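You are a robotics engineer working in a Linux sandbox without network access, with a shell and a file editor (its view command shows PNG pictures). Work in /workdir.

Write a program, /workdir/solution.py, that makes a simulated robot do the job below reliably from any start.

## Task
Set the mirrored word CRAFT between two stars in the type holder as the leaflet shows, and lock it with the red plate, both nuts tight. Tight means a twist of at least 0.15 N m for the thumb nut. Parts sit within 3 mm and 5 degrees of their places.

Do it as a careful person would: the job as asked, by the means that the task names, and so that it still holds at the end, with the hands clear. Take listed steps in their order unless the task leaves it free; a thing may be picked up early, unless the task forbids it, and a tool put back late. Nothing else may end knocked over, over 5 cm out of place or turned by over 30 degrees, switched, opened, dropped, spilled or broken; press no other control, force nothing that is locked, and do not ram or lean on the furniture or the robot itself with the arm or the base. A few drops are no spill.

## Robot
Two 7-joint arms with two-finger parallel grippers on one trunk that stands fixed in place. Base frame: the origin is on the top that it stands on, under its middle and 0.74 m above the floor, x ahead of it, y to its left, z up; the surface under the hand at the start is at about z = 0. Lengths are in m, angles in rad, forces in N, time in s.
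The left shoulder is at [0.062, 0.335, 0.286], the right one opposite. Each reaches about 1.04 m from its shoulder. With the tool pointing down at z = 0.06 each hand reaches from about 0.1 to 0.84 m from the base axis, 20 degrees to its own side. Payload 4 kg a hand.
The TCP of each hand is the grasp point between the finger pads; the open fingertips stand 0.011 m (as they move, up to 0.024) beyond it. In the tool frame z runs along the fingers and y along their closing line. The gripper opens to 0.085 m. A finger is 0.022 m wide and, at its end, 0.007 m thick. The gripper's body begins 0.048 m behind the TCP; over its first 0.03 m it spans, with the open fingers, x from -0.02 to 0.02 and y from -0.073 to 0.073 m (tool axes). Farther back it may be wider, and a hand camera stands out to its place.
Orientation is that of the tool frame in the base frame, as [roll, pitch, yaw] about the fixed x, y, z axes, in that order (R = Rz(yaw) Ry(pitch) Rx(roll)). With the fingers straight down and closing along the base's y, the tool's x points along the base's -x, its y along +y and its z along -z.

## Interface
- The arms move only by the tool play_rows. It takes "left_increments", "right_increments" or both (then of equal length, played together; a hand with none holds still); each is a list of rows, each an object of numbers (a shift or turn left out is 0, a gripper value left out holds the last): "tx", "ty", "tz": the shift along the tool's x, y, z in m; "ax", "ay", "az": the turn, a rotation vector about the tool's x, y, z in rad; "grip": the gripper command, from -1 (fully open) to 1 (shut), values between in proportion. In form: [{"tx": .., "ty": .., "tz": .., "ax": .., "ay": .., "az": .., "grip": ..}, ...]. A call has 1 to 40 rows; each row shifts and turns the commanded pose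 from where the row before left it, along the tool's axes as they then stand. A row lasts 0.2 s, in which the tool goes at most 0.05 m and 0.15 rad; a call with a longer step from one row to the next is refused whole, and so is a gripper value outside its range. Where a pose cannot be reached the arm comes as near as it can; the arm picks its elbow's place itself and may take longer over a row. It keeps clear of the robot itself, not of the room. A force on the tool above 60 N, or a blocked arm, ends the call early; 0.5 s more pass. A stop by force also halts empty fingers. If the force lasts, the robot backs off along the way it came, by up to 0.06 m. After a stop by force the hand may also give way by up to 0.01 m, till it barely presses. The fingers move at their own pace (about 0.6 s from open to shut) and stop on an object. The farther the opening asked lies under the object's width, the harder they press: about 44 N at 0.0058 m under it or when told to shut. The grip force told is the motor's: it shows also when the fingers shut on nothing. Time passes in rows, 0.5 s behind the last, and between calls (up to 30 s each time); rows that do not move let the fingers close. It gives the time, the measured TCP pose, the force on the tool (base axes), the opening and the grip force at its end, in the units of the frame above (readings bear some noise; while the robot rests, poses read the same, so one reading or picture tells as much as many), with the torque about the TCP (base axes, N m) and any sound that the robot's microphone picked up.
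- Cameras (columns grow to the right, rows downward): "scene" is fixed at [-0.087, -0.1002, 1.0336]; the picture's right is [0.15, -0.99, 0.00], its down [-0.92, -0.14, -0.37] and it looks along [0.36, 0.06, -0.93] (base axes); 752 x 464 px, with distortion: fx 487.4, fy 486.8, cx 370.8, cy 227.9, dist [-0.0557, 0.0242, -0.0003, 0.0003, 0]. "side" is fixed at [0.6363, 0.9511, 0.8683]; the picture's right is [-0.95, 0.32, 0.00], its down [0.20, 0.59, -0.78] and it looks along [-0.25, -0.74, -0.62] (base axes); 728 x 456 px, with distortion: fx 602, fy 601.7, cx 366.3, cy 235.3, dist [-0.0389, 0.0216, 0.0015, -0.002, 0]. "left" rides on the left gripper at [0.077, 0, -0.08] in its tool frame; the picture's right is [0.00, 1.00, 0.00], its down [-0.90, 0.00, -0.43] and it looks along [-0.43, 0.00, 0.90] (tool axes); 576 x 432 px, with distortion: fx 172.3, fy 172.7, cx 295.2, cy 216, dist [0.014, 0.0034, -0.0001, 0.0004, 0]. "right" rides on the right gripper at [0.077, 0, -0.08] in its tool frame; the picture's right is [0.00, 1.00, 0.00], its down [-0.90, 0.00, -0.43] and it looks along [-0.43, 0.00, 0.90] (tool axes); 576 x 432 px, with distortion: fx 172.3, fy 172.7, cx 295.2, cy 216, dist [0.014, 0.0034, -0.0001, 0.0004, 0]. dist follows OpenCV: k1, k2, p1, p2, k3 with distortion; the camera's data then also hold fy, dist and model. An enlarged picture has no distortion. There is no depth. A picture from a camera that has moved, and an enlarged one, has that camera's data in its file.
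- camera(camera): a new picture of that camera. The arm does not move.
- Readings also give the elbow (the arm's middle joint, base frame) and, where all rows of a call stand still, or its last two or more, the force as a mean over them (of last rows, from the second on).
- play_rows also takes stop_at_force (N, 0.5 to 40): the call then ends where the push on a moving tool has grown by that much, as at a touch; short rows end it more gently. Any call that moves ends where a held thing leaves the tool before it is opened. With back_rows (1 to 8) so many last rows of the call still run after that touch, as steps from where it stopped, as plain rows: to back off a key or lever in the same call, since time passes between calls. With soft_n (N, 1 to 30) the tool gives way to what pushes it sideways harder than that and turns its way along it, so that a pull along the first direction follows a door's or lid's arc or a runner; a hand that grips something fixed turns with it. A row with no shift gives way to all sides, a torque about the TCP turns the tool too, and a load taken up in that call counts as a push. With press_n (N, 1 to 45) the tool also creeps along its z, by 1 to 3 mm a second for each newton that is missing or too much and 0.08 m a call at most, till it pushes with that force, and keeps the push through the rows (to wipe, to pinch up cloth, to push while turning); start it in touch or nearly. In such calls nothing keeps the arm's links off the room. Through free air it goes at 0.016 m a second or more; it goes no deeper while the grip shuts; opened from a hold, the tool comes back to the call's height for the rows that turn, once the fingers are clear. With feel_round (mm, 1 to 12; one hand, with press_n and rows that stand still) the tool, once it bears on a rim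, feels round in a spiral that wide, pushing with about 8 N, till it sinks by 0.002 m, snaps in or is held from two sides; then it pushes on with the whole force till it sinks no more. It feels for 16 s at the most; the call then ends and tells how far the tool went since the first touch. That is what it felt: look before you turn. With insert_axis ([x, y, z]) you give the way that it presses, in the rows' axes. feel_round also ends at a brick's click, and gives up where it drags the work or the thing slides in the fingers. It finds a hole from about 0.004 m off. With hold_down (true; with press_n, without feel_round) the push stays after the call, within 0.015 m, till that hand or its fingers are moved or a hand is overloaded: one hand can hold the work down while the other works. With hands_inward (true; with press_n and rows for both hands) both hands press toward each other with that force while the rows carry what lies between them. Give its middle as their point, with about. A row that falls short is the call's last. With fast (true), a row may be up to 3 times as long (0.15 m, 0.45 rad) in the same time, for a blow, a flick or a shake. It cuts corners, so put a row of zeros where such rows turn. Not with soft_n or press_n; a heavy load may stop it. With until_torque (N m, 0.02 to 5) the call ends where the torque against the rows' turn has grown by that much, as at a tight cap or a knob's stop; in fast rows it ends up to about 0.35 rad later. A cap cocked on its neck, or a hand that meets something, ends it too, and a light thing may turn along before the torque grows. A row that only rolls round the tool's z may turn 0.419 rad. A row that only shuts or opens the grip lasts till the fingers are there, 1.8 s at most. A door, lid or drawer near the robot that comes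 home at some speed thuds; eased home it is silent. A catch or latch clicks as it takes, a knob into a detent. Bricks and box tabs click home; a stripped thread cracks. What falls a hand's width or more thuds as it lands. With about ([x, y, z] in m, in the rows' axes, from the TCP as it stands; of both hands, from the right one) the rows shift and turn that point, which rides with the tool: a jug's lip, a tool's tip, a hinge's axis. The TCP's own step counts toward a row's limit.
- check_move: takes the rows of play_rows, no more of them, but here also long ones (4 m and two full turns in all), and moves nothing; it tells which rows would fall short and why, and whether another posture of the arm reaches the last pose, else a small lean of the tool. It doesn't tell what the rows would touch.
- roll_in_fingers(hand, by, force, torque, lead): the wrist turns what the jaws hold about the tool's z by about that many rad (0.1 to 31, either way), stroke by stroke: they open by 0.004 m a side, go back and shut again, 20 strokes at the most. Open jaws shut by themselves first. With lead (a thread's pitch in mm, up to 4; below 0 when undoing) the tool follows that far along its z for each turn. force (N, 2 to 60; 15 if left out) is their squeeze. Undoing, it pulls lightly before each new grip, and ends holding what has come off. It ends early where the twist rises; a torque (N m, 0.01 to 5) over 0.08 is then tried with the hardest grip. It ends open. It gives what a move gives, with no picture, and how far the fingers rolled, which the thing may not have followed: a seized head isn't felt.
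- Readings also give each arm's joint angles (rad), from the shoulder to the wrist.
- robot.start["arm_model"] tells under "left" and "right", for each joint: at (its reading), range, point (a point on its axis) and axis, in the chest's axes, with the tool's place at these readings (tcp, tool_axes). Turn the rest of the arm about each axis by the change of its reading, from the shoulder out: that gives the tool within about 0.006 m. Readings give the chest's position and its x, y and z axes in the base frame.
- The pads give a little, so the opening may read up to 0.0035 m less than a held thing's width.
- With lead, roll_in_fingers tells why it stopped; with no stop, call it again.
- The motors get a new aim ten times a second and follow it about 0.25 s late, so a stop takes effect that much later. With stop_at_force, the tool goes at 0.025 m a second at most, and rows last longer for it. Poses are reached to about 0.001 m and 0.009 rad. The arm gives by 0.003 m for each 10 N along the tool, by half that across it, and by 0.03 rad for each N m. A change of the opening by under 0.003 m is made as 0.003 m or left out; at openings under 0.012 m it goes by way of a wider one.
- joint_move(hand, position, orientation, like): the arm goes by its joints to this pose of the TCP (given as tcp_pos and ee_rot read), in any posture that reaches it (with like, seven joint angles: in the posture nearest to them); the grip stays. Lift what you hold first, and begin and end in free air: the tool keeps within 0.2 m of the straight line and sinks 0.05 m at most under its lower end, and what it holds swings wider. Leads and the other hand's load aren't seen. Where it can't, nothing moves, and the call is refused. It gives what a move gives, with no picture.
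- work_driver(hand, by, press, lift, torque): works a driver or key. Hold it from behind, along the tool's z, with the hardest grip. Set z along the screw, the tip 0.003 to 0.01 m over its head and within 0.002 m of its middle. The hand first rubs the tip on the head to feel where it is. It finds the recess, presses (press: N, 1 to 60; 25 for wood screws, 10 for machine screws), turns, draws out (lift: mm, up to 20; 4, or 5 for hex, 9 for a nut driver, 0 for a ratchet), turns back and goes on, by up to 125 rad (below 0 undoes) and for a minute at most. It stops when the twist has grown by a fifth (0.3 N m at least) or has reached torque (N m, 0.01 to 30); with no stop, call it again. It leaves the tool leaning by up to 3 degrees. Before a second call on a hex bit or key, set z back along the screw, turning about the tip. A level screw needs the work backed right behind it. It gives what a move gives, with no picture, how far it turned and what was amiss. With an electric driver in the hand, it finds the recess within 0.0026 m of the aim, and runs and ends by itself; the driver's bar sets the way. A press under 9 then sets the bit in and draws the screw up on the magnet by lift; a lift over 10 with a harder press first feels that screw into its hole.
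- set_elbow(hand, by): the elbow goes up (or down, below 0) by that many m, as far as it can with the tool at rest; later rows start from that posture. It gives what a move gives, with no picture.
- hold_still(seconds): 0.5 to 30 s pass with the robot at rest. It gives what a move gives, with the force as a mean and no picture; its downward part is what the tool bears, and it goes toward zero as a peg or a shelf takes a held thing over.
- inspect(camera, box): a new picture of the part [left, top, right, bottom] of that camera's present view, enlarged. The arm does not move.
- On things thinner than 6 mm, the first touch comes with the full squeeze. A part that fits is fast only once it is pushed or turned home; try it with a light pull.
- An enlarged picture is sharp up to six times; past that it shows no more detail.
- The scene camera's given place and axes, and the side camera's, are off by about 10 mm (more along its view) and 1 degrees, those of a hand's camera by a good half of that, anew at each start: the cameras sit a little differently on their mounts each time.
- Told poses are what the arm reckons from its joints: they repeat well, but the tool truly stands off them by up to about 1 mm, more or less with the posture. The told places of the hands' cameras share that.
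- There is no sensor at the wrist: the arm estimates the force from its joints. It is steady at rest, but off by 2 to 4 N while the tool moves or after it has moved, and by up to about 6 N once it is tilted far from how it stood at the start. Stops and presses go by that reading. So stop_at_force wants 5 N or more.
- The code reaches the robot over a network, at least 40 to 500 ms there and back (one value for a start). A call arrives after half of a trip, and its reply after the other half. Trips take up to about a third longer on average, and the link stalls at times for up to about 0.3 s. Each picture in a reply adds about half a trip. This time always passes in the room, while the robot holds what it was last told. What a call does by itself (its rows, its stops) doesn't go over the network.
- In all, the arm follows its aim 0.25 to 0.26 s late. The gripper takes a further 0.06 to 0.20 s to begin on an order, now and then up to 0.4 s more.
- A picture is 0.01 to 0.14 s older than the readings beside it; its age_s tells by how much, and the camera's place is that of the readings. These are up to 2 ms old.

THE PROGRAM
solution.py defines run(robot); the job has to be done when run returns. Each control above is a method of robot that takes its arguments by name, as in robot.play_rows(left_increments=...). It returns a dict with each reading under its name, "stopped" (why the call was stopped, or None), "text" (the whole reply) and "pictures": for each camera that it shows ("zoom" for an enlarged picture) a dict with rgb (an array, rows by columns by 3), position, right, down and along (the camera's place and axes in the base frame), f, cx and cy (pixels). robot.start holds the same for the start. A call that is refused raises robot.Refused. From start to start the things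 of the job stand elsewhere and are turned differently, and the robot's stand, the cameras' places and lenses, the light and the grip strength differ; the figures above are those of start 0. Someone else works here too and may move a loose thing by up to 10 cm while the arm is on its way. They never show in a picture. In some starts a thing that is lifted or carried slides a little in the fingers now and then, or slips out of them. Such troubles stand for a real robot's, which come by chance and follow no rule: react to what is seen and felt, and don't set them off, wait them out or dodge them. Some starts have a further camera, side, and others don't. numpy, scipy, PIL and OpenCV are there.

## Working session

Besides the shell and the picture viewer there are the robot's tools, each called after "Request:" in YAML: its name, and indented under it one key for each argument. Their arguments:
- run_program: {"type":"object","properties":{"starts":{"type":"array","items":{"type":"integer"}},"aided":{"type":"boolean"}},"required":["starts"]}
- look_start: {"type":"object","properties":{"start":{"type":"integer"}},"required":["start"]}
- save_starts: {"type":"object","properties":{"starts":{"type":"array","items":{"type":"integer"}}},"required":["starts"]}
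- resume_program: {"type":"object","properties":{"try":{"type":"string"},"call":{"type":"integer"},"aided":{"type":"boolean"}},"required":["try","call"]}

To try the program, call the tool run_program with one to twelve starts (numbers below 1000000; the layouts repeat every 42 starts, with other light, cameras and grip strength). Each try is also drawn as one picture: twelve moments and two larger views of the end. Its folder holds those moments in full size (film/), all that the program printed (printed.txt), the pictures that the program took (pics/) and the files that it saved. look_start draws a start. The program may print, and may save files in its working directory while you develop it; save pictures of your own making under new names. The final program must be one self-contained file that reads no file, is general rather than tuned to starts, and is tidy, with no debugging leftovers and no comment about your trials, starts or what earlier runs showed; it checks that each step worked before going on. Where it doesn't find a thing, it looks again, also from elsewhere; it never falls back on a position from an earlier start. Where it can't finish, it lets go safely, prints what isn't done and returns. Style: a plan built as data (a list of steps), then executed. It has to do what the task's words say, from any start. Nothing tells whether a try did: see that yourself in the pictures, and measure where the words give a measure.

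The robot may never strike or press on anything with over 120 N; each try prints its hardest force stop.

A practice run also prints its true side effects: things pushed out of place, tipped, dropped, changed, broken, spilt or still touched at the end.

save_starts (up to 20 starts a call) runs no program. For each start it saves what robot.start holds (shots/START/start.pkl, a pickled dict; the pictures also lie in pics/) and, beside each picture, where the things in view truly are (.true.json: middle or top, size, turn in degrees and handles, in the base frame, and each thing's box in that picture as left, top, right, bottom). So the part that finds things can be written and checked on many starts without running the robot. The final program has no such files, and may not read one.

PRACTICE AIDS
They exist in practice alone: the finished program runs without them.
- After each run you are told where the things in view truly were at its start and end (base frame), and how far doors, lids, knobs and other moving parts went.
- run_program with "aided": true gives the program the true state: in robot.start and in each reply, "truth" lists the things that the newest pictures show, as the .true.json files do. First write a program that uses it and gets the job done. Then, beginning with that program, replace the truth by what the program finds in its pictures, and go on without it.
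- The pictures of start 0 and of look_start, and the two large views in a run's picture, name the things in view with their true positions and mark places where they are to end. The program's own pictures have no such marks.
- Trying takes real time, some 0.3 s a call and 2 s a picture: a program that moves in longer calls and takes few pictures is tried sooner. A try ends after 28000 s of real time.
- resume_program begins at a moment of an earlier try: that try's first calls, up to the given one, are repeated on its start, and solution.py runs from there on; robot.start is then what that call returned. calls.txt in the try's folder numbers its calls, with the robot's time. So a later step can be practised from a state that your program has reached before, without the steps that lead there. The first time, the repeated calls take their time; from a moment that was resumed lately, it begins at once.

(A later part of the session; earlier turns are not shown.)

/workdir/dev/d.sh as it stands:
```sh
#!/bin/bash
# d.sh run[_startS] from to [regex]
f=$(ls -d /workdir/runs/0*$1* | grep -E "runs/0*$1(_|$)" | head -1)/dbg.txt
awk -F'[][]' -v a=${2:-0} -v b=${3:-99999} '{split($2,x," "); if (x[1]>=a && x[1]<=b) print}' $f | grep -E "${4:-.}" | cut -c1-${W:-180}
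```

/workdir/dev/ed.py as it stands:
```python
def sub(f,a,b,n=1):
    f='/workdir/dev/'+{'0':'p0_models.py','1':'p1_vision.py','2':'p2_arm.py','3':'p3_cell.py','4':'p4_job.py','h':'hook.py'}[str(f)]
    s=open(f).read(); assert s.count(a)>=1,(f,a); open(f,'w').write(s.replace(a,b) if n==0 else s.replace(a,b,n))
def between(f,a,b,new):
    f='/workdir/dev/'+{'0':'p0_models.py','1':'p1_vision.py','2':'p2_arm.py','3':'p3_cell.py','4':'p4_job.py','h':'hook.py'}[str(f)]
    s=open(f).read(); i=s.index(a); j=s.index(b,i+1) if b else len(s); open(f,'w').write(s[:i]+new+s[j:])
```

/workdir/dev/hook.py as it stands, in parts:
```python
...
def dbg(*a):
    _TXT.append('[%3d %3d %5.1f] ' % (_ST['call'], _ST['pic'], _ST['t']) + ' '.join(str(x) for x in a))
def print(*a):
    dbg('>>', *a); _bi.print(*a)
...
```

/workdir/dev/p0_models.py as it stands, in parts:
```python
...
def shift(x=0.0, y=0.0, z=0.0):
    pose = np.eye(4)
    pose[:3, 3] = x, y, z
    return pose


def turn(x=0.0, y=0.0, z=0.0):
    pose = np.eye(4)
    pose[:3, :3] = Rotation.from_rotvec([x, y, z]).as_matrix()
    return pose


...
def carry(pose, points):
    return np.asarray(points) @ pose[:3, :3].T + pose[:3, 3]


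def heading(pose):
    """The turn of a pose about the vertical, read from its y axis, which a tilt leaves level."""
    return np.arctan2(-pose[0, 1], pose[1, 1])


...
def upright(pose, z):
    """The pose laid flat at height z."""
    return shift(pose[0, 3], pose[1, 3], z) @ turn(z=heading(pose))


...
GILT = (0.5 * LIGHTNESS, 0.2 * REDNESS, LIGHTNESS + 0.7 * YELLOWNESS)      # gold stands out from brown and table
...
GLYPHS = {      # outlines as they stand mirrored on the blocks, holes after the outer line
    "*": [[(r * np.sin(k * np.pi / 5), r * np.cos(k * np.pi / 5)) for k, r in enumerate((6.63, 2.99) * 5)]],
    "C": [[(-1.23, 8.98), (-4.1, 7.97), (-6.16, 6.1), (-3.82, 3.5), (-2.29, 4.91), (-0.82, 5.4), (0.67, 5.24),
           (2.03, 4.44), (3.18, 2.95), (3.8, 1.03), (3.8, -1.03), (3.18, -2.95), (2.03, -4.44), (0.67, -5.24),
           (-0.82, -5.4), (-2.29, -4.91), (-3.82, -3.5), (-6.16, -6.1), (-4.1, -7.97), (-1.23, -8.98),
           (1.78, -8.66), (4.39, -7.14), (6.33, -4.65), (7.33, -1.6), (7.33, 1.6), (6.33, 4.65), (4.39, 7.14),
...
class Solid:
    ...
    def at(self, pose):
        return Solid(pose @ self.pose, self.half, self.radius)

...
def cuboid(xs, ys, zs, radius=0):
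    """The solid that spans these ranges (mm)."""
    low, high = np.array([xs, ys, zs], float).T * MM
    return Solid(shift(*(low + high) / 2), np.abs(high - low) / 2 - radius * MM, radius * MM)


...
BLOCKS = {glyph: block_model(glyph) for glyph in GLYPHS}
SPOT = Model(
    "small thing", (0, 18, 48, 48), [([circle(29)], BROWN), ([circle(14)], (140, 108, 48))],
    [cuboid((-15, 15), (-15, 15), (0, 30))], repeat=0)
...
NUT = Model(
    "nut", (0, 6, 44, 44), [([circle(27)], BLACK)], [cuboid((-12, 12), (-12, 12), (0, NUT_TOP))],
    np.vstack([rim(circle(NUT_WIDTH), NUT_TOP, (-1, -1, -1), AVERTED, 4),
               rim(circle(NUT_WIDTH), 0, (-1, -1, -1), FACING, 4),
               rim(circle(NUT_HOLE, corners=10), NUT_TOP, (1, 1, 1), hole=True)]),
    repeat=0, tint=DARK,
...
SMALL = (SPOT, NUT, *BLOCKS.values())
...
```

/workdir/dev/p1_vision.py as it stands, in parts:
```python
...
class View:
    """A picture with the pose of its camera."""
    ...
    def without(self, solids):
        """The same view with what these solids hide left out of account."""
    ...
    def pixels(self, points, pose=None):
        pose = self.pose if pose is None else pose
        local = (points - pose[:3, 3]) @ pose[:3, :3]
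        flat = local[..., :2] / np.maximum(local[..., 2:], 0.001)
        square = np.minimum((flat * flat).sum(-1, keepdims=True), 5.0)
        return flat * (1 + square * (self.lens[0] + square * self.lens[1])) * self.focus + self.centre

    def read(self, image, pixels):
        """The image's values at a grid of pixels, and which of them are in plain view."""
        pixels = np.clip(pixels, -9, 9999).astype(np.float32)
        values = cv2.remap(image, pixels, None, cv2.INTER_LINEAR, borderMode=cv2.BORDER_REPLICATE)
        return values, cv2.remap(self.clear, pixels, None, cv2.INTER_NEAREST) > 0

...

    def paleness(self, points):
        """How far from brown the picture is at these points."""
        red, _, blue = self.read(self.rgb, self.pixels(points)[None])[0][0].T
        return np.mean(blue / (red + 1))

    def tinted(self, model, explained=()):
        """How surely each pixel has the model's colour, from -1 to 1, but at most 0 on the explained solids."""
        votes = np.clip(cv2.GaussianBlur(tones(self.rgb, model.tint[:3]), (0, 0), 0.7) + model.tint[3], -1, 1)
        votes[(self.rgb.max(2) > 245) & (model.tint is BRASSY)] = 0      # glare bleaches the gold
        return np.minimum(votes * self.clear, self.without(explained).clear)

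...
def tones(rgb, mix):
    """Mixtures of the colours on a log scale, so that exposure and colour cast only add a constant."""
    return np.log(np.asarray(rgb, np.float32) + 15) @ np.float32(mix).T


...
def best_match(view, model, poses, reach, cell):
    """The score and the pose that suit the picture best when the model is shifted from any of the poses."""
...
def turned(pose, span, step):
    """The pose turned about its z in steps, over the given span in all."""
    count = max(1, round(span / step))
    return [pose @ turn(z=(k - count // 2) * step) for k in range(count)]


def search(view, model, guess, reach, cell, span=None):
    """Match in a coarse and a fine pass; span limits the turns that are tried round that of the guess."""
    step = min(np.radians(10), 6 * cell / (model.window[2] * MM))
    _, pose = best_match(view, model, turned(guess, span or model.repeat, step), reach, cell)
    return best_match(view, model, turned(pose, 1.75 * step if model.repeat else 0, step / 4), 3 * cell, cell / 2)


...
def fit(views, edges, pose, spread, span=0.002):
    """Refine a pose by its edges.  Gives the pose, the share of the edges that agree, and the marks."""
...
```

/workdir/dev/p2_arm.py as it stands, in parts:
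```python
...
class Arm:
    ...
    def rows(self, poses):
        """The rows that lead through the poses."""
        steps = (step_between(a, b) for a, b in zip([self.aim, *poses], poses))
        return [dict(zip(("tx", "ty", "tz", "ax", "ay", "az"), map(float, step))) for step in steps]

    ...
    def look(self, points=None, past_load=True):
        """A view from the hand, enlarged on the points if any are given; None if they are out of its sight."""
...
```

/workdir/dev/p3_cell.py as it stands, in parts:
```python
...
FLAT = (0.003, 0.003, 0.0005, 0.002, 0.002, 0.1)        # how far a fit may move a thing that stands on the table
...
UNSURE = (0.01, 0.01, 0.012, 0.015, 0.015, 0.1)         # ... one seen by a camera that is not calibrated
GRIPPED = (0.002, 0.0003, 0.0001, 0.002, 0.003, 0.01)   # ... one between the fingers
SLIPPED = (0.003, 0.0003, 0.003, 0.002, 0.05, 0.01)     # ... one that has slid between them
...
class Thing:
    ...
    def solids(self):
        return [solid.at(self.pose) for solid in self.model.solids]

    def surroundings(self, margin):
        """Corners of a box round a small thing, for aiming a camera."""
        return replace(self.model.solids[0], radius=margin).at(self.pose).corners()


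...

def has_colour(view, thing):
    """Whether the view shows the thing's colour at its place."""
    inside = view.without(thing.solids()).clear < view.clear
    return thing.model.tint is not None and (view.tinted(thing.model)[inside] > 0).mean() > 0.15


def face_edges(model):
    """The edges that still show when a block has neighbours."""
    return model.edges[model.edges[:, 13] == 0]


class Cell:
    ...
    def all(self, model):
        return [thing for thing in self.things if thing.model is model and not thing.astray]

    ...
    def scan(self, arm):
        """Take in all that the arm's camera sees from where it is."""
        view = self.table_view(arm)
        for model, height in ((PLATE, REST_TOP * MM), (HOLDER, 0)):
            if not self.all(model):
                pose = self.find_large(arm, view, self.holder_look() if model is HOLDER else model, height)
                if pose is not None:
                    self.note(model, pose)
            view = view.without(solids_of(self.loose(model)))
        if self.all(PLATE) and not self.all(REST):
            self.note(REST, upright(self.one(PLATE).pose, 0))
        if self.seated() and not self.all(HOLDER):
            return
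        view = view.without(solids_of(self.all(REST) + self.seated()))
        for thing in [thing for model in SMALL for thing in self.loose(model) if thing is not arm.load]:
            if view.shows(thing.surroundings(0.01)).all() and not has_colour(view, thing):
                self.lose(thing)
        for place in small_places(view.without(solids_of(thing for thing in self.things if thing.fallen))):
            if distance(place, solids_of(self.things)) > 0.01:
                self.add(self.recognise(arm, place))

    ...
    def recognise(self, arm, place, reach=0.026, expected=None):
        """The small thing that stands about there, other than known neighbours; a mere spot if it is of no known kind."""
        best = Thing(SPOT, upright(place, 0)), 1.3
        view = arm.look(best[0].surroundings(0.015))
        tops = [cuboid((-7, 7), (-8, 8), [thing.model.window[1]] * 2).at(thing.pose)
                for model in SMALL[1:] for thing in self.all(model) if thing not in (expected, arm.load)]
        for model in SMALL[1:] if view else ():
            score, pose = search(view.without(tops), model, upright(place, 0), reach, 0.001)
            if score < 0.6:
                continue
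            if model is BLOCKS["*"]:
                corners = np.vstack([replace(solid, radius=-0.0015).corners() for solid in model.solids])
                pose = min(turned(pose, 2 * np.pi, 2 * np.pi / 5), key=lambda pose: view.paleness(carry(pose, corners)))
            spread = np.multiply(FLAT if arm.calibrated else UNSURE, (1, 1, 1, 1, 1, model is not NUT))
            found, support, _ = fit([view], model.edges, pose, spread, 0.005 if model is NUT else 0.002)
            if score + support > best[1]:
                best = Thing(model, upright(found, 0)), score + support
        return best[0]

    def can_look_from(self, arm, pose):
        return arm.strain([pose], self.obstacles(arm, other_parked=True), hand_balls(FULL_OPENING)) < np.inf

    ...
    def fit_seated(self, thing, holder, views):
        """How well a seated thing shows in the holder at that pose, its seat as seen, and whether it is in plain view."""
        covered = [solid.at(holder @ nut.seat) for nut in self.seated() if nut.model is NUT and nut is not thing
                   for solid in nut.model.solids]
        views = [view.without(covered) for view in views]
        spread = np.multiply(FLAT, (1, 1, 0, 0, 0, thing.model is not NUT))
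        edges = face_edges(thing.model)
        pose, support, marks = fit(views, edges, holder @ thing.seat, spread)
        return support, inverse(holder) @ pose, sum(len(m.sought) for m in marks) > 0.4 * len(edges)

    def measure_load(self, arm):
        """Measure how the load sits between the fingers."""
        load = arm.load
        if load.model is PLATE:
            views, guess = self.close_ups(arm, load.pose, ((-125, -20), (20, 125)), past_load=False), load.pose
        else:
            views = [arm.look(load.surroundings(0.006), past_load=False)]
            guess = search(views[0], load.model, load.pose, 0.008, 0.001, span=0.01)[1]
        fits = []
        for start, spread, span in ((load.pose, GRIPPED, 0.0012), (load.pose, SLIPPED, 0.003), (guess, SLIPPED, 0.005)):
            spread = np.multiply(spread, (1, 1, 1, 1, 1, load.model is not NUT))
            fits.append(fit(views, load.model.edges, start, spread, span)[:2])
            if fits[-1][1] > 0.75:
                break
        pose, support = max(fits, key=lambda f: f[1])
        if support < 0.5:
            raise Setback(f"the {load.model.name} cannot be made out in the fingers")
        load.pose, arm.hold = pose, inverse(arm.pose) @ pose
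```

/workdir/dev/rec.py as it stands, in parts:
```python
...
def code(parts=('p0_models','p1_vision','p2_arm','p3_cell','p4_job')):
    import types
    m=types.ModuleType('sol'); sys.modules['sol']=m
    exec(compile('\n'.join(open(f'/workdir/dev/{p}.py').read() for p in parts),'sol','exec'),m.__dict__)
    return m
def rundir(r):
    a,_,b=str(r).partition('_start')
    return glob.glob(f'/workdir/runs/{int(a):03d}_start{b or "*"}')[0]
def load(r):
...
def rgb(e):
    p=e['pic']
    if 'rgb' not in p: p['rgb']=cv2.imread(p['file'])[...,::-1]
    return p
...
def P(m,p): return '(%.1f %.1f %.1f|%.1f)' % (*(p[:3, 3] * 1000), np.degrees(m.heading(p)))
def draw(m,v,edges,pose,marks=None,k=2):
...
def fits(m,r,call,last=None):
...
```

View /workdir/v/a.png

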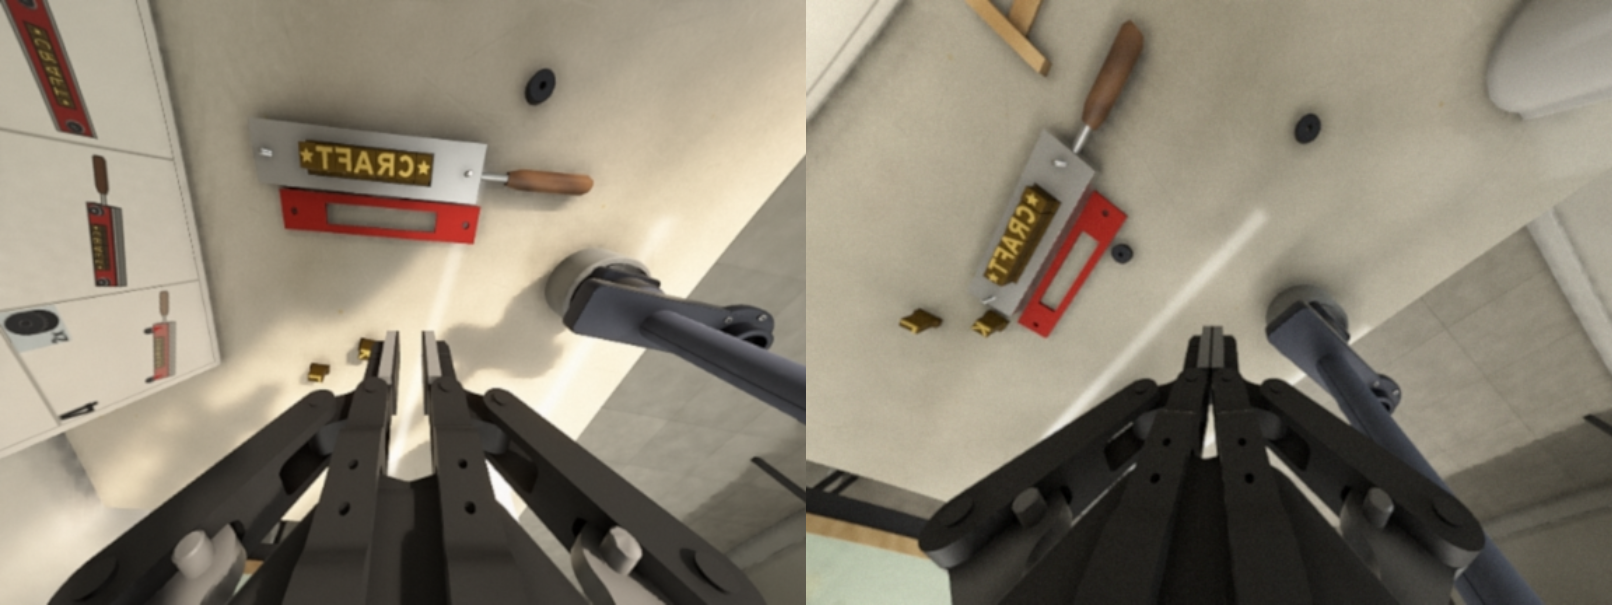

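```bash
cd /workdir/dev; W=220 ./d.sh 32_start0 186 202; W=200 ./d.sh 32_start1 585 600;  python3 ss.py 32_start1 7; cp ../v/a.png ../v/b.png; python3 ss.py 32_start0 7; python3 - <<'EOF'
import cv2,numpy as np,glob
a=cv2.imread('/workdir/v/a.png');b=cv2.imread('/workdir/v/b.png')
f=glob.glob('/workdir/runs/032_start0/pics/06[012]_*.png'); print(f)
import sys; sys.path.insert(0,'/workdir/dev')
from rec import *
st,L=load('32_start0'); c=cv2.resize(cv2.imread(L[59]['pic']['file']),(400,300))
cv2.imwrite('/workdir/v/a.png',np.vstack([a,b,np.hstack([c,0*c,0*c,0*c])]))
EOF
```

```text
[186  59 275.0] travel right (345.5 -156.3 77.5|161.4) err [0.31 0.02 -0.03|-2.1 3.2 -4.5] j [1.43 0.56 0.52 2.45 1.36 0.28 0.49] (4.8s)
[186  59 275.0] TAKE T right w 22 q [ 0.27  0.94  0.03  1.88 -0.56  0.02] cost 1.6 strain 0.7 residual 5
[187  59 276.5] straight False (360.7 -162.0 51.5|161.4) err [-0.23 0.19 -0.05|-1.5 -0.7 -0.2] F [-0.3, -0.3, 0.8] 
[188  59 278.8] straight False (374.7 -167.3 27.5|161.4) err [0.71 -0.10 -0.64|0.0 1.4 0.6] F [1.0, -0.5, 1.1] 
[189  59 280.0] grip 0.0 -> 22.0 
[190  59 281.1] straight False (374.4 -167.1 41.7|161.4) err [-0.27 -0.27 -0.21|-1.1 0.7 -0.3] F [0.9, 0.2, -1.9] 
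[191  59 282.8] straight False (345.1 -156.1 77.7|161.4) err [-0.15 0.12 0.19|0.9 0.7 -0.3] F [0.7, 0.2, -0.1] 
[193  59 291.3] travel right (630.0 -316.2 77.0|90.0) err [-1.10 0.09 -1.03|-1.0 -1.4 -5.2] j [-0.64  1.22 -0.53  1.13 -0.43  1.26  2.13] (7.3s)
[194  59 295.4] straight False (630.0 -257.0 45.1|90.0) err [-0.10 0.19 1.28|-1.0 -1.4 -5.2] F [-0.2, -3.7, 2.2] (3.5s)
[195  59 298.1] straight False (630.0 -257.0 35.1|90.0) err [0.92 0.09 -0.25|3.6 -1.4 2.7] F [-0.2, -2.0, 2.8] 
[196  59 299.3] grip 34.0 -> 34.0 
[197  59 301.0] straight False (630.1 -316.1 75.3|90.0) err [0.09 -0.60 -0.82|-0.2 -2.7 1.3] F [-1.0, -0.7, 0.3] 
[197  59 301.0] >> Done: stand up what has fallen
[197  59 301.0] choose T (629.9 -239.7 0.0|-89.9) right final False q [ 0.57  0.    0.04 -1.57 -0.28 -0.  ] goal (570.0 -270.0 0.0|-45.0) (13.4s)
[198  59 314.5] grip 34.0 -> 34.0 (5.5s)
[200  59 321.6] travel right (630.0 -258.5 87.0|-89.9) err [-0.78 -0.05 0.05|-0.6 -1.8 10.4] j [ 0.29  0.9   0.6   1.36 -0.82  1.18 -1.05] (3.3s)
[201  60 321.6]   supports [0.86, 0.68, 0.54]
[201  60 321.6] recognise L (629.8 -243.7 0.0|90.0) 
[201  60 321.6] >> Setback in 'set block 2, T': the T is no longer where it was
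[201  60 321.6] STEP 102 at call 201
[585 142 903.1] straight False (188.2 367.6 61.2|15.8) err [-0.46 -0.13 -1.21|-1.5 -1.5 -3.1] F [2.5, -0.7, -1.3] 
[586 142 904.0] straight False (188.2 367.6 61.2|15.8) err [-0.05 -0.50 -0.17|-1.5 -1.5 -3.1] F [2.4, -0.9, -1.3] 
[587 142 906.2] straight False (173.8 363.5 37.2|15.8) err [-0.12 -0.17 -0.95|-2.6 -1.5 -4.8] F [1.7, -1.0, -0.7] 
[588 142 907.4] grip 0.0 -> 18.6 
[589 142 909.2] straight False (204.0 372.2 87.7|15.8) err [-0.32 -0.08 -0.18|1.7 -0.7 3.6] F [2.2, -0.6, -0.3] 
[591 142 911.2] travel left (280.1 269.9 88.1|-0.2) err [-0.27 -0.12 -0.30|-2.8 0.0 -2.8] j [-0.37  0.78 -0.76  2.02  0.35  1.1  -0.63] 
[592 142 914.6] straight False (248.7 270.0 46.1|-0.2) err [-0.25 -0.22 -0.55|-2.8 0.0 -2.8] F [2.1, -0.1, -0.6] 
[593 142 918.0] STOP stopped in row 11 (left hand): the force on the tool changed by as much as was asked; the commanded pose now lies on the row's line, as far along as the tool got
[593 142 918.0] straight True (248.7 270.0 36.1|-0.2) err [-0.65 -0.52 -1.95|-3.3 0.0 -3.7] F [2.7, -0.3, 1.1] 
[594 142 919.1] grip 30.6 -> 30.0 
[595 142 920.5] straight False (280.5 270.6 88.1|0.0) err [-0.05 -0.01 0.15|-2.0 1.0 0.0] F [2.1, -0.5, -0.8] 
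[595 142 920.5] choose C (240.5 270.4 0.0|-89.7) right final True q [ 0.62  1.28  0.04  0.3   0.   -0.  ] goal (37.5 0.0 12.0|-0.0) 
[597 142 923.9] travel left (283.8 612.0 200.0|51.6) err [0.29 2.61 -0.30|0.4 3.0 6.0] j [-1.38  0.31 -0.62  1.93  0.22  0.96 -0.23] 
[598 142 924.7] grip 34.0 -> 34.6 
[600 142 930.7] travel right (240.5 267.9 85.9|90.3) err [0.66 -1.39 0.23|-1.6 -4.0 1.7] j [ 0.93  1.14 -0.96  1.04  0.87  1.33 -0.17] (3.2s)
[]
```

View /workdir/v/a.png

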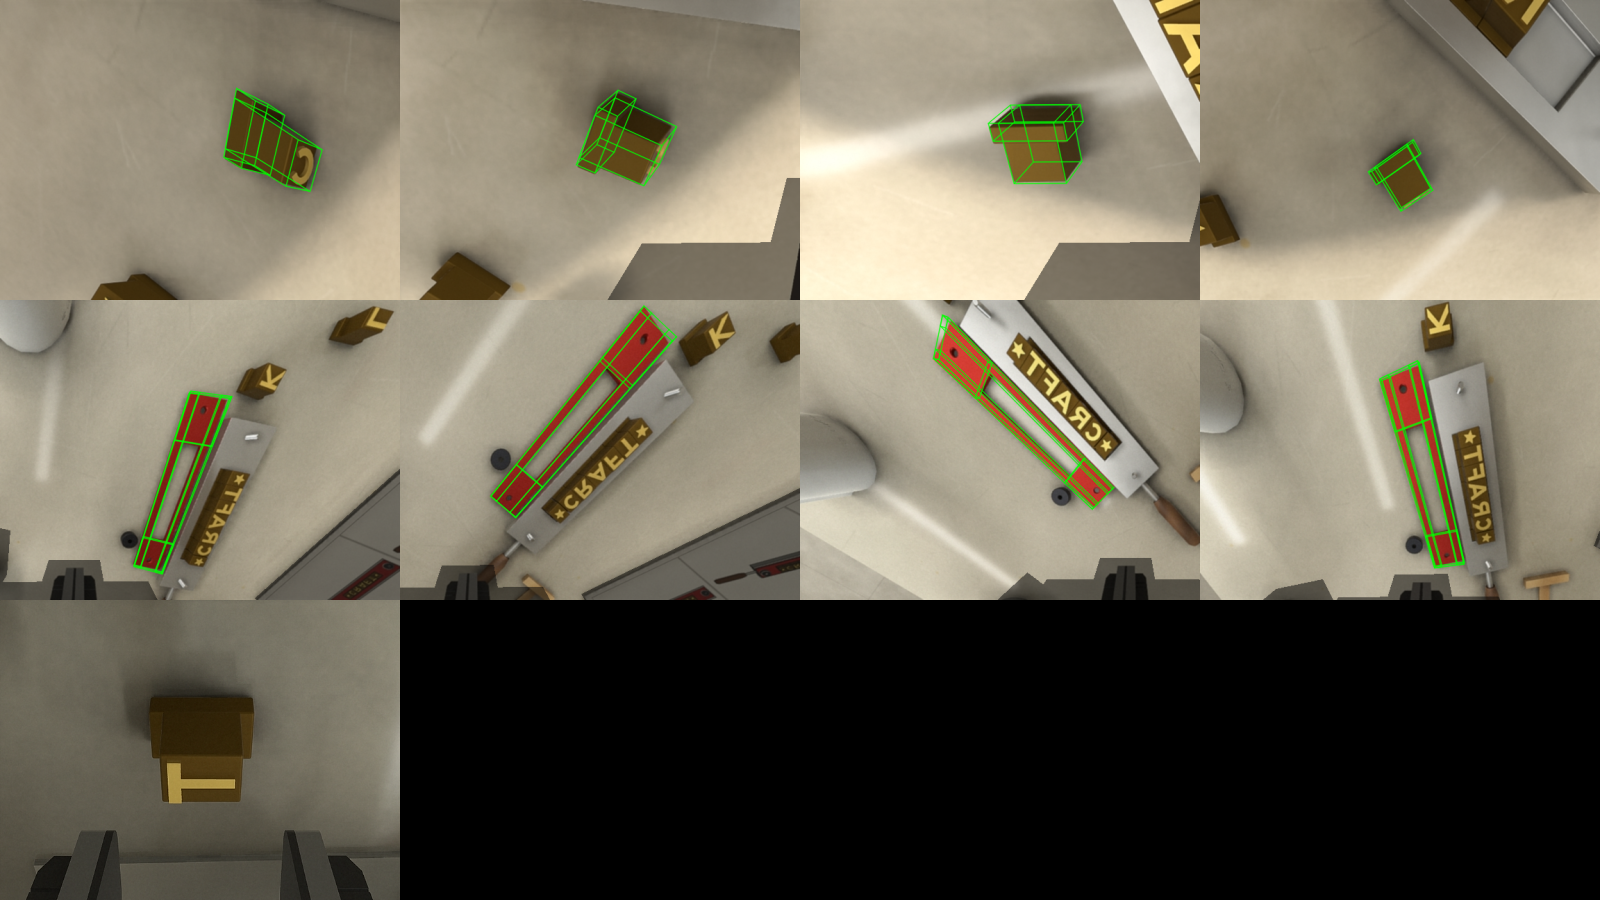

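```bash
cd /workdir/dev; cat > t15.py <<'EOF'
import sys; sys.path.insert(0,'/workdir/dev')
from rec import *
m=code()
F=fits(m,'32_start0',201)
ims=[]
for f in F:
    print(len(f['edges']),P(m,f['pose']),P(m,f['res']),f['sup'])
    ims.append(draw(m,f['views'][0],f['edges'],f['res'],k=1))
v=F[0]['views'][0]
for model in m.SMALL[1:]:
    s,p=m.search(v,model,m.shift(0.63,-0.24)@m.turn(z=-np.pi/2),0.026,0.001); print(model.name,len(model.edges),round(float(s),2),P(m,p))
cv2.imwrite('/workdir/v/a.png',np.hstack(ims))
EOF
python3 t15.py
```

```text
92 (633.4 -242.2 0.0|-157.4) (633.5 -241.8 -0.2|-158.3) 0.5446157564673224
76 (629.9 -239.2 0.0|-89.9) (629.8 -239.2 -0.1|-90.5) 0.6818181818181818
72 (629.9 -243.2 0.0|92.6) (629.8 -243.7 0.1|90.0) 0.8571428571428571
nut 50 0.2 (632.5 -244.0 0.0|-90.0)
* 72 0.53 (626.0 -240.0 0.0|-2.5)
C 88 0.55 (630.3 -244.1 0.0|80.0)
R 122 0.47 (633.0 -240.0 0.0|175.0)
A 92 0.61 (633.5 -242.4 0.0|-157.5)
F 80 0.54 (629.9 -246.4 0.0|50.0)
T 76 0.91 (630.0 -239.5 0.0|-90.0)
K 100 0.48 (632.4 -245.2 0.0|92.5)
L 72 0.88 (630.0 -243.5 0.0|92.5)
```

View /workdir/v/a.png

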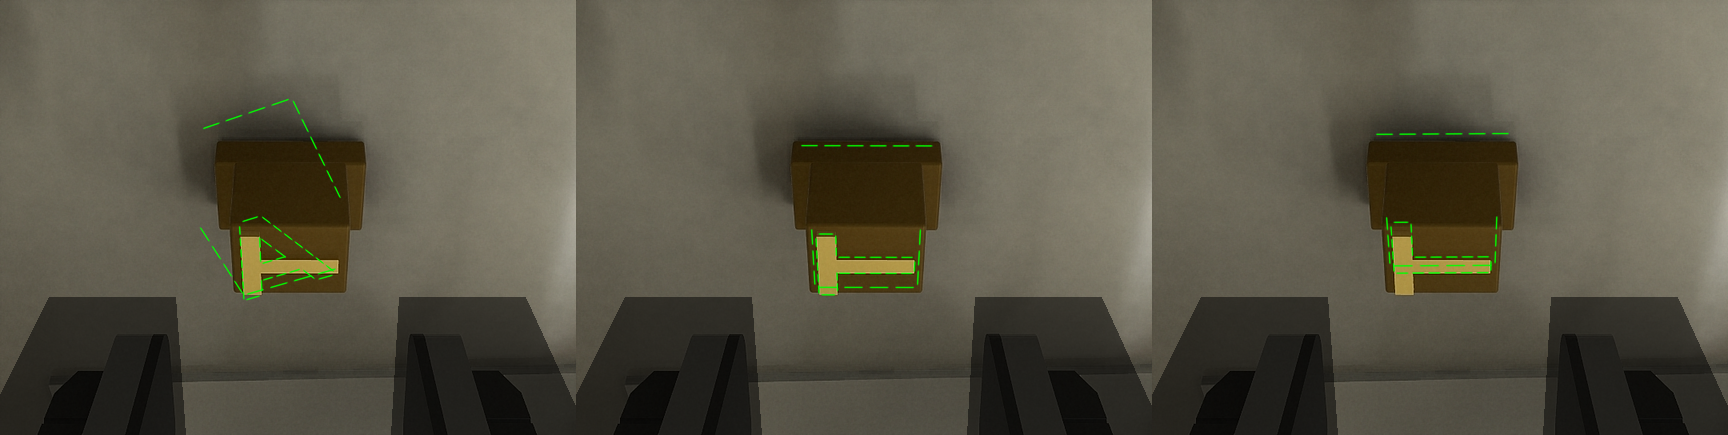

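```bash
cd /workdir/dev; cat > e10.py <<'EOF'
from ed import *
between(1,'    def paleness(self, points):','    def tinted(','')
between(3,'def has_colour(view, thing):','def face_edges(','''def coverage(view, thing):
    """How well the thing's outline covers what has its colour in the view, from -1 to 1."""
    if thing.model.tint is None:
        return -1
    votes = view.tinted(thing.model)
    inside, around = (view.without(replace(solid, radius=margin) for solid in thing.solids()).clear < view.clear
                      for margin in (0, 0.005))
    return votes[inside].sum() / max(inside.sum(), votes[around].clip(0).sum(), 1)


def identify(view, place, reach, spread):
    """(merit, thing) for each kind of small thing that the view may show within reach of the place."""
    for model in SMALL[1:]:
        score, pose = search(view, model, upright(place, 0), reach, 0.001)
        if score < 0.6:
            continue
        if model is BLOCKS["*"]:
            pose = max(turned(pose, 2 * np.pi, 2 * np.pi / 5), key=lambda pose: coverage(view, Thing(model, pose)))
        pose, support, _ = fit([view], model.edges, pose, freedom(model, spread), 0.005 if model is NUT else 0.002)
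        if score + support > 1.3:
            yield score + support + 2 * coverage(view, Thing(model, pose)), Thing(model, upright(pose, 0))


def freedom(model, spread):
    """The spread for a fit, with no turn about z for a round thing."""
    return np.multiply(spread, (1, 1, 1, 1, 1, model.repeat > 0))


''')
sub(3,"and not has_colour(view, thing):","and coverage(view, thing) < -0.7:")
between(3,'        best = Thing(SPOT, upright(place, 0)), 1.3','    def can_look_from','''        spot = Thing(SPOT, upright(place, 0))
        view = arm.look(spot.surroundings(0.015))
        tops = [cuboid((-7, 7), (-8, 8), [thing.model.window[1]] * 2).at(thing.pose)
                for model in SMALL[1:] for thing in self.all(model) if thing not in (expected, arm.load)]
        options = identify(view.without(tops), place, reach, FLAT if arm.calibrated else UNSURE) if view else ()
        return max(options, key=first, default=(0, spot))[1]

''')
sub(3,'''        spread = np.multiply(FLAT, (1, 1, 0, 0, 0, thing.model is not NUT))
        edges = face_edges(thing.model)
        pose, support, marks = fit(views, edges, holder @ thing.seat, spread)''','''        edges = face_edges(thing.model)
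        pose, support, marks = fit(views, edges, holder @ thing.seat, freedom(thing.model, SEATED))''')
sub(3,'''            spread = np.multiply(spread, (1, 1, 1, 1, 1, load.model is not NUT))
            fits.append(fit(views, load.model.edges, start, spread, span)[:2])''','''            fits.append(fit(views, load.model.edges, start, freedom(load.model, spread), span)[:2])''')
sub(3,'''GRIPPED = (''','''SEATED = (0.003, 0.003, 0, 0, 0, 0.1)                   # ... one that stands in the holder
GRIPPED = (''')
EOF
python3 e10.py; cat > t16.py <<'EOF'
import sys,re,zlib; sys.path.insert(0,'/workdir/dev')
from rec import *
m=code()
for r in sys.argv[1:]:
    st,L=load(r); F=pickle.load(open(rundir(r)+'/fits.pkl','rb')); out=[]; n=0; worst=9
    for line in open(rundir(r)+'/dbg.txt'):
        g=re.match(r'\[ *(\d+) +(\d+) .*\] recognise (.*) \((\S+) (\S+) \S+\|(\S+)\)',line)
        if not g: continue
        f=[f for f in F if f[0]==int(g[1]) and f[1][0][0]==int(g[2])]
        if not f: continue
        idx,vp,z=f[0][1][0]; v=m.View(rgb(L[idx-1])); v.pose=vp; v.clear=np.frombuffer(zlib.decompress(z),np.uint8).reshape(v.clear.shape).copy()
        o=sorted(m.identify(v,m.shift(float(g[4])/1e3,float(g[5])/1e3),0.02,np.array(f[-1][4])+(0,0,0,0,0,0.1*(f[-1][4][5]==0))),key=lambda o:-o[0]); n+=1
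        name=o[0][1].model.name if o else 'small thing'
        dy=abs((np.degrees(m.heading(o[0][1].pose))-float(g[6])+180)%360-180) if o and name!='nut' else 0
        mar=o[0][0]-o[1][0] if len(o)>1 else 9
        if name!=g[3] or dy>4 or mar<0.4 or (o and o[0][0]<2.6): out.append(f"{g[1]}:{g[3]}->"+','.join('%s%.2f'%(t.model.name,s) for s,t in o[:2])+(' dyaw %.0f'%dy if dy>4 else ''))
    print(r,n,' | '.join(out),flush=True)
EOF
python3 t16.py 32_start0 32_start1 29_start9 29_start96 29_start97 29_start98 & python3 t16.py 29_start99 29_start101 29_start102 29_start103 29_start105 29_start106 29_start107 29_start108; wait
```

```text
29_start99 23 
32_start0 29 40:F->F2.07 | 41:L->L2.46 | 201:L->T3.21,L3.16 dyaw 180
29_start101 23 
32_start1 37 37:L->L2.30 | 39:K->K2.42
29_start102 25 49:L->L2.31 | 53:nut->nut2.58
29_start9 25 40:L->L2.32
29_start103 25 12:nut->nut2.41 | 39:nut->nut2.34 | 40:nut->nut2.43
29_start96 22 33:C->C2.59 | 37:F->
29_start97 37 15:T->T2.10,L1.78 | 38:T->T2.15,L1.85 | 40:*->*2.24 | 41:K->K2.16 | 67:nut->nut1.94 | 107:F->F2.45 | 110:small thing->L-0.66 dyaw 170 | 112:L-> | 237:R->R3.32,F3.02
29_start105 60 54:L->L2.48
29_start98 35 15:A->A2.48 | 39:A->A2.30 | 40:small thing->L1.41 dyaw 131 | 41:*->*2.40 | 45:nut->nut2.39 | 46:nut->nut2.54 | 67:K->K2.30 | 179:F->F2.44 | 324:*->*2.14
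29_start106 84 36:A->A2.52,L2.21 | 42:L->L2.47 | 209:K->K2.58 | 215:R->R2.52 | 239:R->R2.42 | 251:R->R2.58 | 275:R->R2.45 | 293:R->R2.58 | 305:R->R2.54 | 317:R->R2.53 | 329:R->R2.46 | 341:R->R2.53 | 353:R->R2.51 | 371:R->R2.51 | 383:R->R2.51 | 395:R->R2.51 | 419:R->R2.57 | 431:R->R2.52 | 460:R->R2.54 | 472:R->R2.56 | 508:R->R2.52 | 525:R->R2.52 | 537:R->R2.50 | 549:R->R2.50 | 573:R->R2.52
29_start107 25 37:small thing->L1.92 dyaw 16 | 38:F->F2.60 | 66:*->*2.58
29_start108 32 37:L->L2.08 | 38:*->*2.11
```

```bash
cd /workdir/dev; cat > t17.py <<'EOF'
import sys; sys.path.insert(0,'/workdir/dev')
from rec import *
m=code(); rows=[]
for a in sys.argv[1:]:
    r,c=a.split(':'); F=fits(m,r,int(c)); v=F[0]['views'][0]; ims=[]
    o=sorted(m.identify(v,max(F,key=lambda f:f['sup'])['res'],0.02,np.array(F[-1]['spread'])+(0,0,0,0,0,0.1*(F[-1]['spread'][5]==0))),key=lambda o:-o[0])
    for s,t in (o+o)[:2]:
        print(a,t.model.name,'%.2f cov %.2f'%(s,m.coverage(v,t)))
        im=cv2.cvtColor(((v.tinted(t.model)+1)*127).astype(np.uint8),cv2.COLOR_GRAY2BGR)
        cv2.drawContours(im,cv2.findContours(np.uint8(v.without(t.solids()).clear<v.clear),cv2.RETR_LIST,cv2.CHAIN_APPROX_NONE)[0],-1,(0,0,255),1); ims.append(im)
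    ims=[np.uint8(v.rgb[...,::-1])]+ims+[0*v.rgb.astype(np.uint8)]*(2-len(ims))
    rows.append(np.hstack([cv2.resize(i,(432,324),interpolation=cv2.INTER_AREA) for i in ims]))
cv2.imwrite('/workdir/v/a.png',np.vstack(rows))
EOF
python3 t17.py 32_start0:201 29_start97:15 29_start97:237 29_start106:36 32_start0:40
```

```text
32_start0:201 T 3.27 cov 0.83
32_start0:201 L 3.17 cov 0.74
29_start97:15 T 2.10 cov 0.09
29_start97:15 L 1.70 cov 0.20
29_start97:237 R 3.32 cov 0.73
29_start97:237 R 3.32 cov 0.73
29_start106:36 A 2.50 cov 0.57
29_start106:36 A 2.50 cov 0.57
32_start0:40 F 2.09 cov 0.17
32_start0:40 F 2.09 cov 0.17
```

View /workdir/v/a.png

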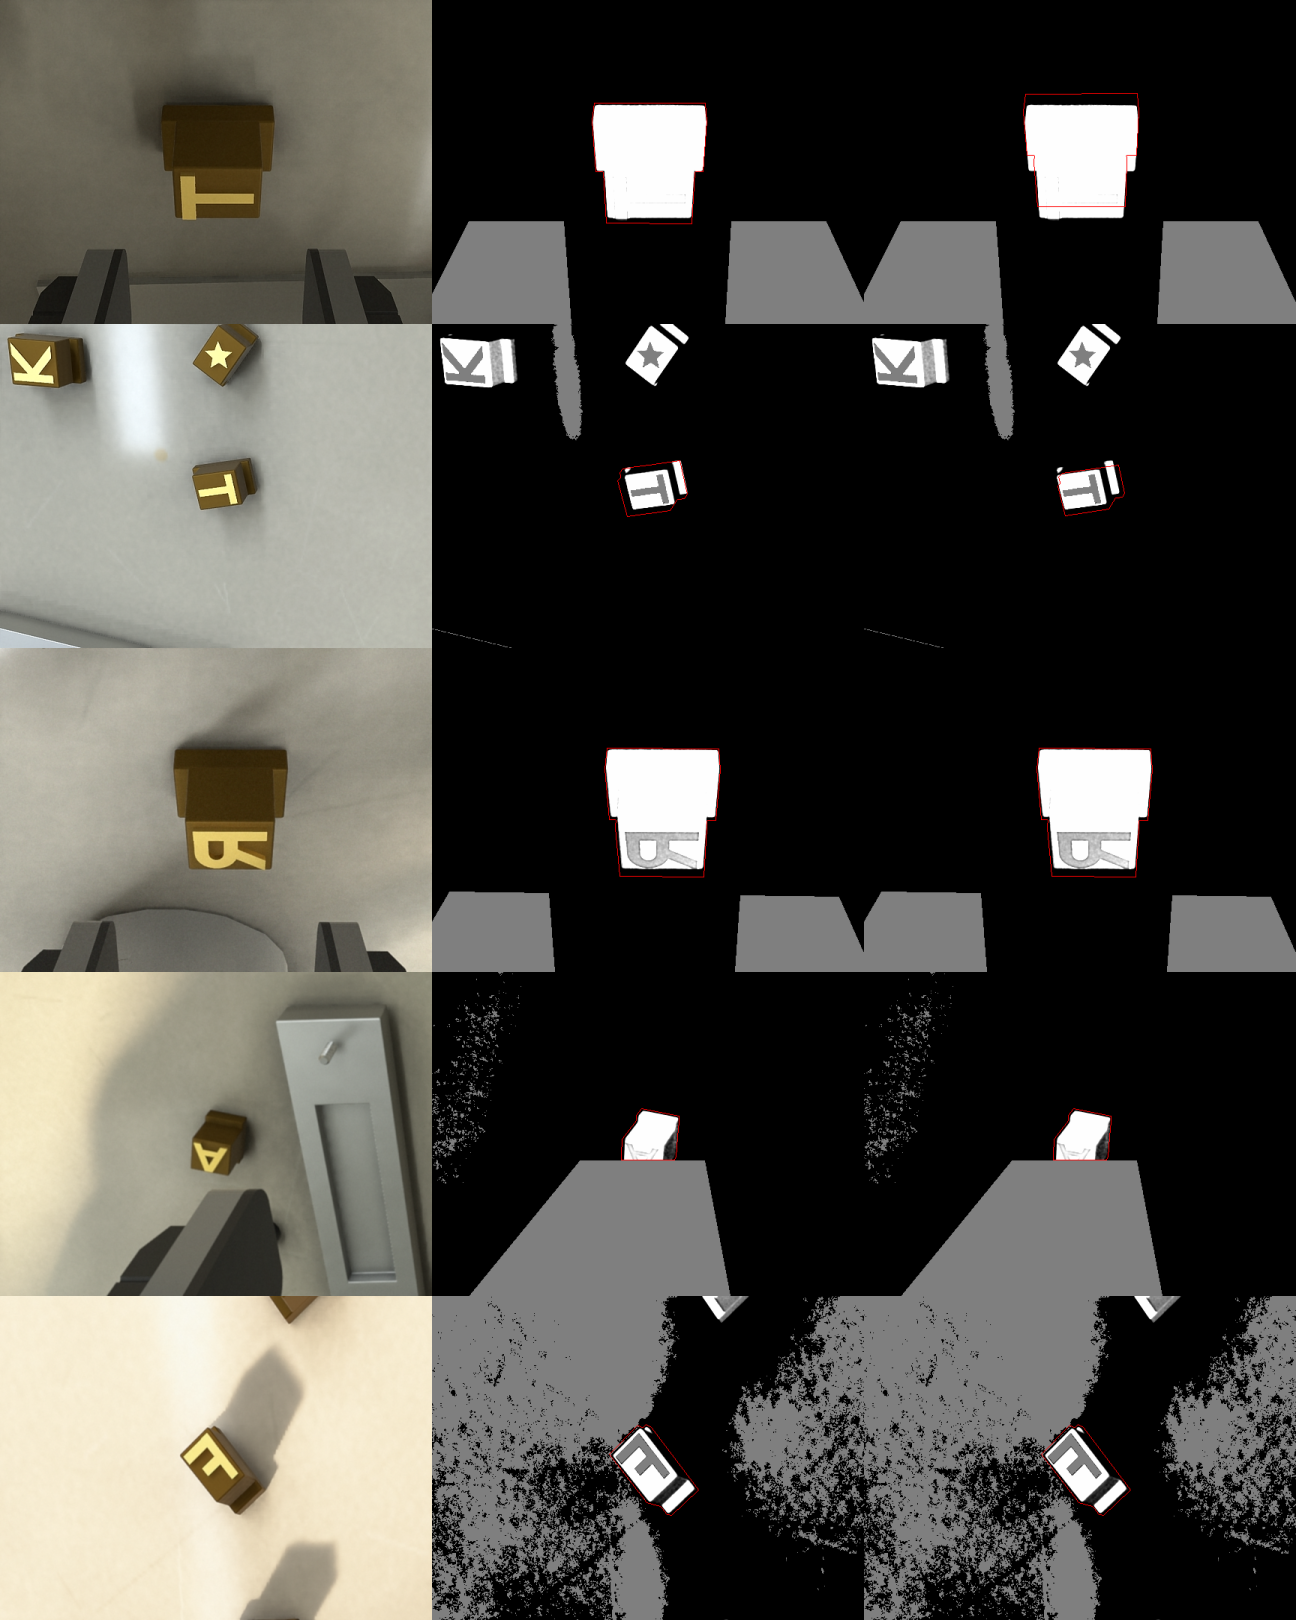

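```bash
cd /workdir/dev; cat > t18.py <<'EOF'
import sys,re,zlib; sys.path.insert(0,'/workdir/dev')
from rec import *
m=code()
from dataclasses import replace
def gild(view,model,pose):
    xs,ys=np.meshgrid(np.arange(-14,14.1,0.5),np.arange(-11,11.1,0.5))
    pts=m.carry(pose,np.dstack([xs,ys,0*xs+m.GLYPH_TOP])*m.MM)
    tone,seen=view.read(m.tones(view.rgb,m.GILT[2]),view.pixels(pts))
    glyph=cv2.fillPoly(np.zeros(xs.shape,np.uint8),[np.int32(np.round((np.array(l)+(14,11))*2)) for l in m.GLYPHS[model.name]],1)>0
    gold=(tone>np.median(tone[glyph])-0.25)
    return (gold&glyph&seen).sum()/max(((gold|glyph)&seen).sum(),1)
for r in sys.argv[1:]:
    st,L=load(r); F=pickle.load(open(rundir(r)+'/fits.pkl','rb')); out=[]; lo=[]
    for line in open(rundir(r)+'/dbg.txt'):
        g=re.match(r'\[ *(\d+) +(\d+) .*\] recognise (.*) \((\S+) (\S+) \S+\|(\S+)\)',line)
        if not g or g[3] in('nut','small thing'): continue
        f=[f for f in F if f[0]==int(g[1]) and f[1][0][0]==int(g[2])]
        if not f: continue
        idx,vp,z=f[0][1][0]; v=m.View(rgb(L[idx-1])); v.pose=vp; v.clear=np.frombuffer(zlib.decompress(z),np.uint8).reshape(v.clear.shape).copy()
        o=[]
        for model in m.BLOCKS.values():
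            s,p=m.search(v,model,m.shift(float(g[4])/1e3,float(g[5])/1e3),0.01,0.001)
            if s<0.6: continue
            p,sup,_=m.fit([v],model.edges,p,np.array(f[-1][4])+(0,0,0,0,0,0.1*(f[-1][4][5]==0)))
            if s+sup>1.3:
                w=m.best_match(v,replace(model,window=(0,28,28,22),mix=(0*m.LIGHTNESS,0*m.LIGHTNESS,m.GILT[2])),[p],0,0.0005)[0]
                o.append((s+sup,model.name,gild(v,model,p),w))
        o.sort(reverse=True)
        if o: lo.append(o[0][2:])
        if len(o)>1: out.append(f"{g[1]}:"+','.join('%s %.2f/%.2f/%.2f'%(n,a,b,c) for a,n,b,c in o[:2]))
    print(r,'min',np.min(lo,0),'med',np.median(lo,0),' | '.join(out),flush=True)
EOF
python3 t18.py 32_start0 32_start1 29_start9 29_start96 29_start97 29_start98 & python3 t18.py 29_start99 29_start101 29_start102 29_start103 29_start105 29_start106 29_start107 29_start108; wait
```

```text
29_start99 min [0.77 0.62] med [0.85 0.84] 36:T 1.81/0.83/0.82,L 1.41/0.60/0.67 | 61:L 1.89/0.88/0.90,T 1.36/0.70/0.74 | 155:F 1.84/0.84/0.81,R 1.31/0.62/0.73
32_start0 min [0.44 0.59] med [0.88 0.81] 37:T 1.87/0.81/0.81,F 1.37/0.57/0.58 | 201:L 1.69/0.72/0.73,T 1.56/0.84/0.80 | 228:T 1.83/0.86/0.79,L 1.44/0.70/0.74
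29_start101 min [0.78 0.6 ] med [0.87 0.84] 14:T 1.92/0.91/0.81,L 1.58/0.67/0.65 | 36:T 1.91/0.88/0.81,L 1.60/0.67/0.66
29_start102 min [0.8  0.62] med [0.87 0.84] 44:F 1.61/0.89/0.73,R 1.35/0.65/0.69 | 83:T 1.84/0.86/0.92,L 1.57/0.70/0.76 | 145:F 1.92/0.86/0.82,R 1.37/0.65/0.73
32_start1 min [0.43 0.53] med [0.89 0.82] 35:T 1.82/0.90/0.79,L 1.40/0.72/0.66 | 85:* 1.67/0.90/0.55,L 1.43/0.32/0.26 | 216:T 1.82/0.84/0.87,L 1.51/0.67/0.67 | 271:T 1.88/0.91/0.82,L 1.35/0.71/0.60 | 303:F 1.85/0.84/0.81,R 1.35/0.62/0.73 | 363:F 1.85/0.92/0.84,R 1.34/0.66/0.76
29_start103 min [0.26 0.53] med [0.85 0.84] 62:L 1.86/0.83/0.87,T 1.34/0.74/0.75 | 110:T 1.89/0.96/0.84,F 1.34/0.58/0.64 | 206:R 1.87/0.90/0.91,F 1.34/0.66/0.73
29_start9 min [0.79 0.73] med [0.89 0.84] 36:K 1.82/0.90/0.84,L 1.30/0.54/0.44 | 37:F 1.89/0.88/0.91,T 1.34/0.59/0.62 | 98:T 1.81/0.89/0.86,L 1.35/0.71/0.76 | 109:T 1.60/0.87/0.79,L 1.36/0.72/0.64 | 114:T 1.81/0.90/0.88,L 1.41/0.70/0.77
29_start96 min [0.79 0.58] med [0.88 0.83] 61:L 1.88/0.87/0.85,T 1.38/0.70/0.69 | 122:F 1.85/0.88/0.86,R 1.32/0.67/0.78
29_start105 min [0.4  0.55] med [0.84 0.85] 49:F 1.96/0.84/0.89,R 1.33/0.67/0.79 | 50:T 1.66/0.87/0.68,L 1.33/0.67/0.52 | 75:L 1.82/0.76/0.81,T 1.43/0.72/0.78 | 117:T 1.88/0.83/0.81,L 1.30/0.67/0.61 | 147:F 1.86/0.85/0.93,R 1.33/0.62/0.77 | 366:K 1.69/0.71/0.86,T 1.34/0.54/0.64
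29_start97 min [0.32 0.39] med [0.87 0.79] 15:T 1.80/0.91/0.70,L 1.33/0.64/0.56 | 38:T 1.84/0.89/0.70,L 1.39/0.65/0.57 | 64:L 1.83/0.78/0.80,T 1.34/0.71/0.74 | 177:F 1.90/0.87/0.89,L 1.32/0.30/0.36 | 237:R 1.86/0.87/0.80,F 1.39/0.61/0.66 | 253:R 1.76/0.89/0.85,L 1.35/0.37/0.42
29_start98 min [0.23 0.31] med [0.85 0.77] 68:L 1.86/0.80/0.84,T 1.52/0.61/0.74 | 119:T 1.88/0.84/0.93,L 1.47/0.67/0.76
29_start106 min [0.62 0.64] med [0.91 0.78] 35:T 1.79/0.86/0.77,L 1.34/0.67/0.60 | 36:L 1.39/0.62/0.67,A 1.38/0.88/0.51 | 114:T 1.83/0.82/0.82,L 1.52/0.64/0.60 | 233:K 1.78/0.95/0.90,L 1.31/0.55/0.57 | 245:K 1.82/0.96/0.90,T 1.32/0.56/0.62 | 257:K 1.83/0.95/0.90,T 1.38/0.57/0.61 | 269:K 1.82/0.94/0.90,L 1.31/0.54/0.56 | 281:K 1.84/0.95/0.91,T 1.32/0.55/0.66 | 311:K 1.83/0.95/0.91,T 1.33/0.56/0.64 | 323:K 1.84/0.93/0.90,L 1.31/0.54/0.56 | 335:K 1.79/0.94/0.91,T 1.34/0.58/0.61 | 347:K 1.80/0.94/0.90,T 1.39/0.58/0.61 | 359:K 1.78/0.94/0.91,L 1.32/0.58/0.58 | 389:K 1.82/0.95/0.90,T 1.38/0.56/0.65 | 413:K 1.79/0.96/0.91,L 1.31/0.56/0.57 | 425:K 1.82/0.94/0.90,T 1.39/0.54/0.65 | 437:K 1.84/0.95/0.90,T 1.31/0.54/0.64 | 454:K 1.83/0.95/0.90,T 1.32/0.54/0.65 | 466:K 1.80/0.95/0.90,T 1.35/0.58/0.62 | 490:K 1.84/0.95/0.90,T 1.34/0.54/0.67 | 502:K 1.80/0.94/0.91,T 1.34/0.56/0.62 | 514:K 1.80/0.95/0.90,T 1.34/0.54/0.65 | 579:K 1.80/0.94/0.91,T 1.35/0.58/0.61 | 591:K 1.83/0.93/0.90,T 1.30/0.53/0.63
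29_start107 min [0.74 0.49] med [0.89 0.8 ] 12:T 1.71/0.92/0.65,F 1.32/0.55/0.63 | 64:L 1.87/0.88/0.86,T 1.41/0.68/0.69 | 224:C 1.80/0.91/0.72,L 1.32/0.27/0.17
29_start108 min [0.75 0.64] med [0.83 0.84] 39:K 1.84/0.88/0.81,L 1.39/0.52/0.52 | 89:R 1.75/0.90/0.90,L 1.41/0.34/0.36 | 121:T 1.87/0.83/0.77,F 1.38/0.55/0.49 | 175:A 1.77/0.90/0.89,L 1.35/0.44/0.57
```

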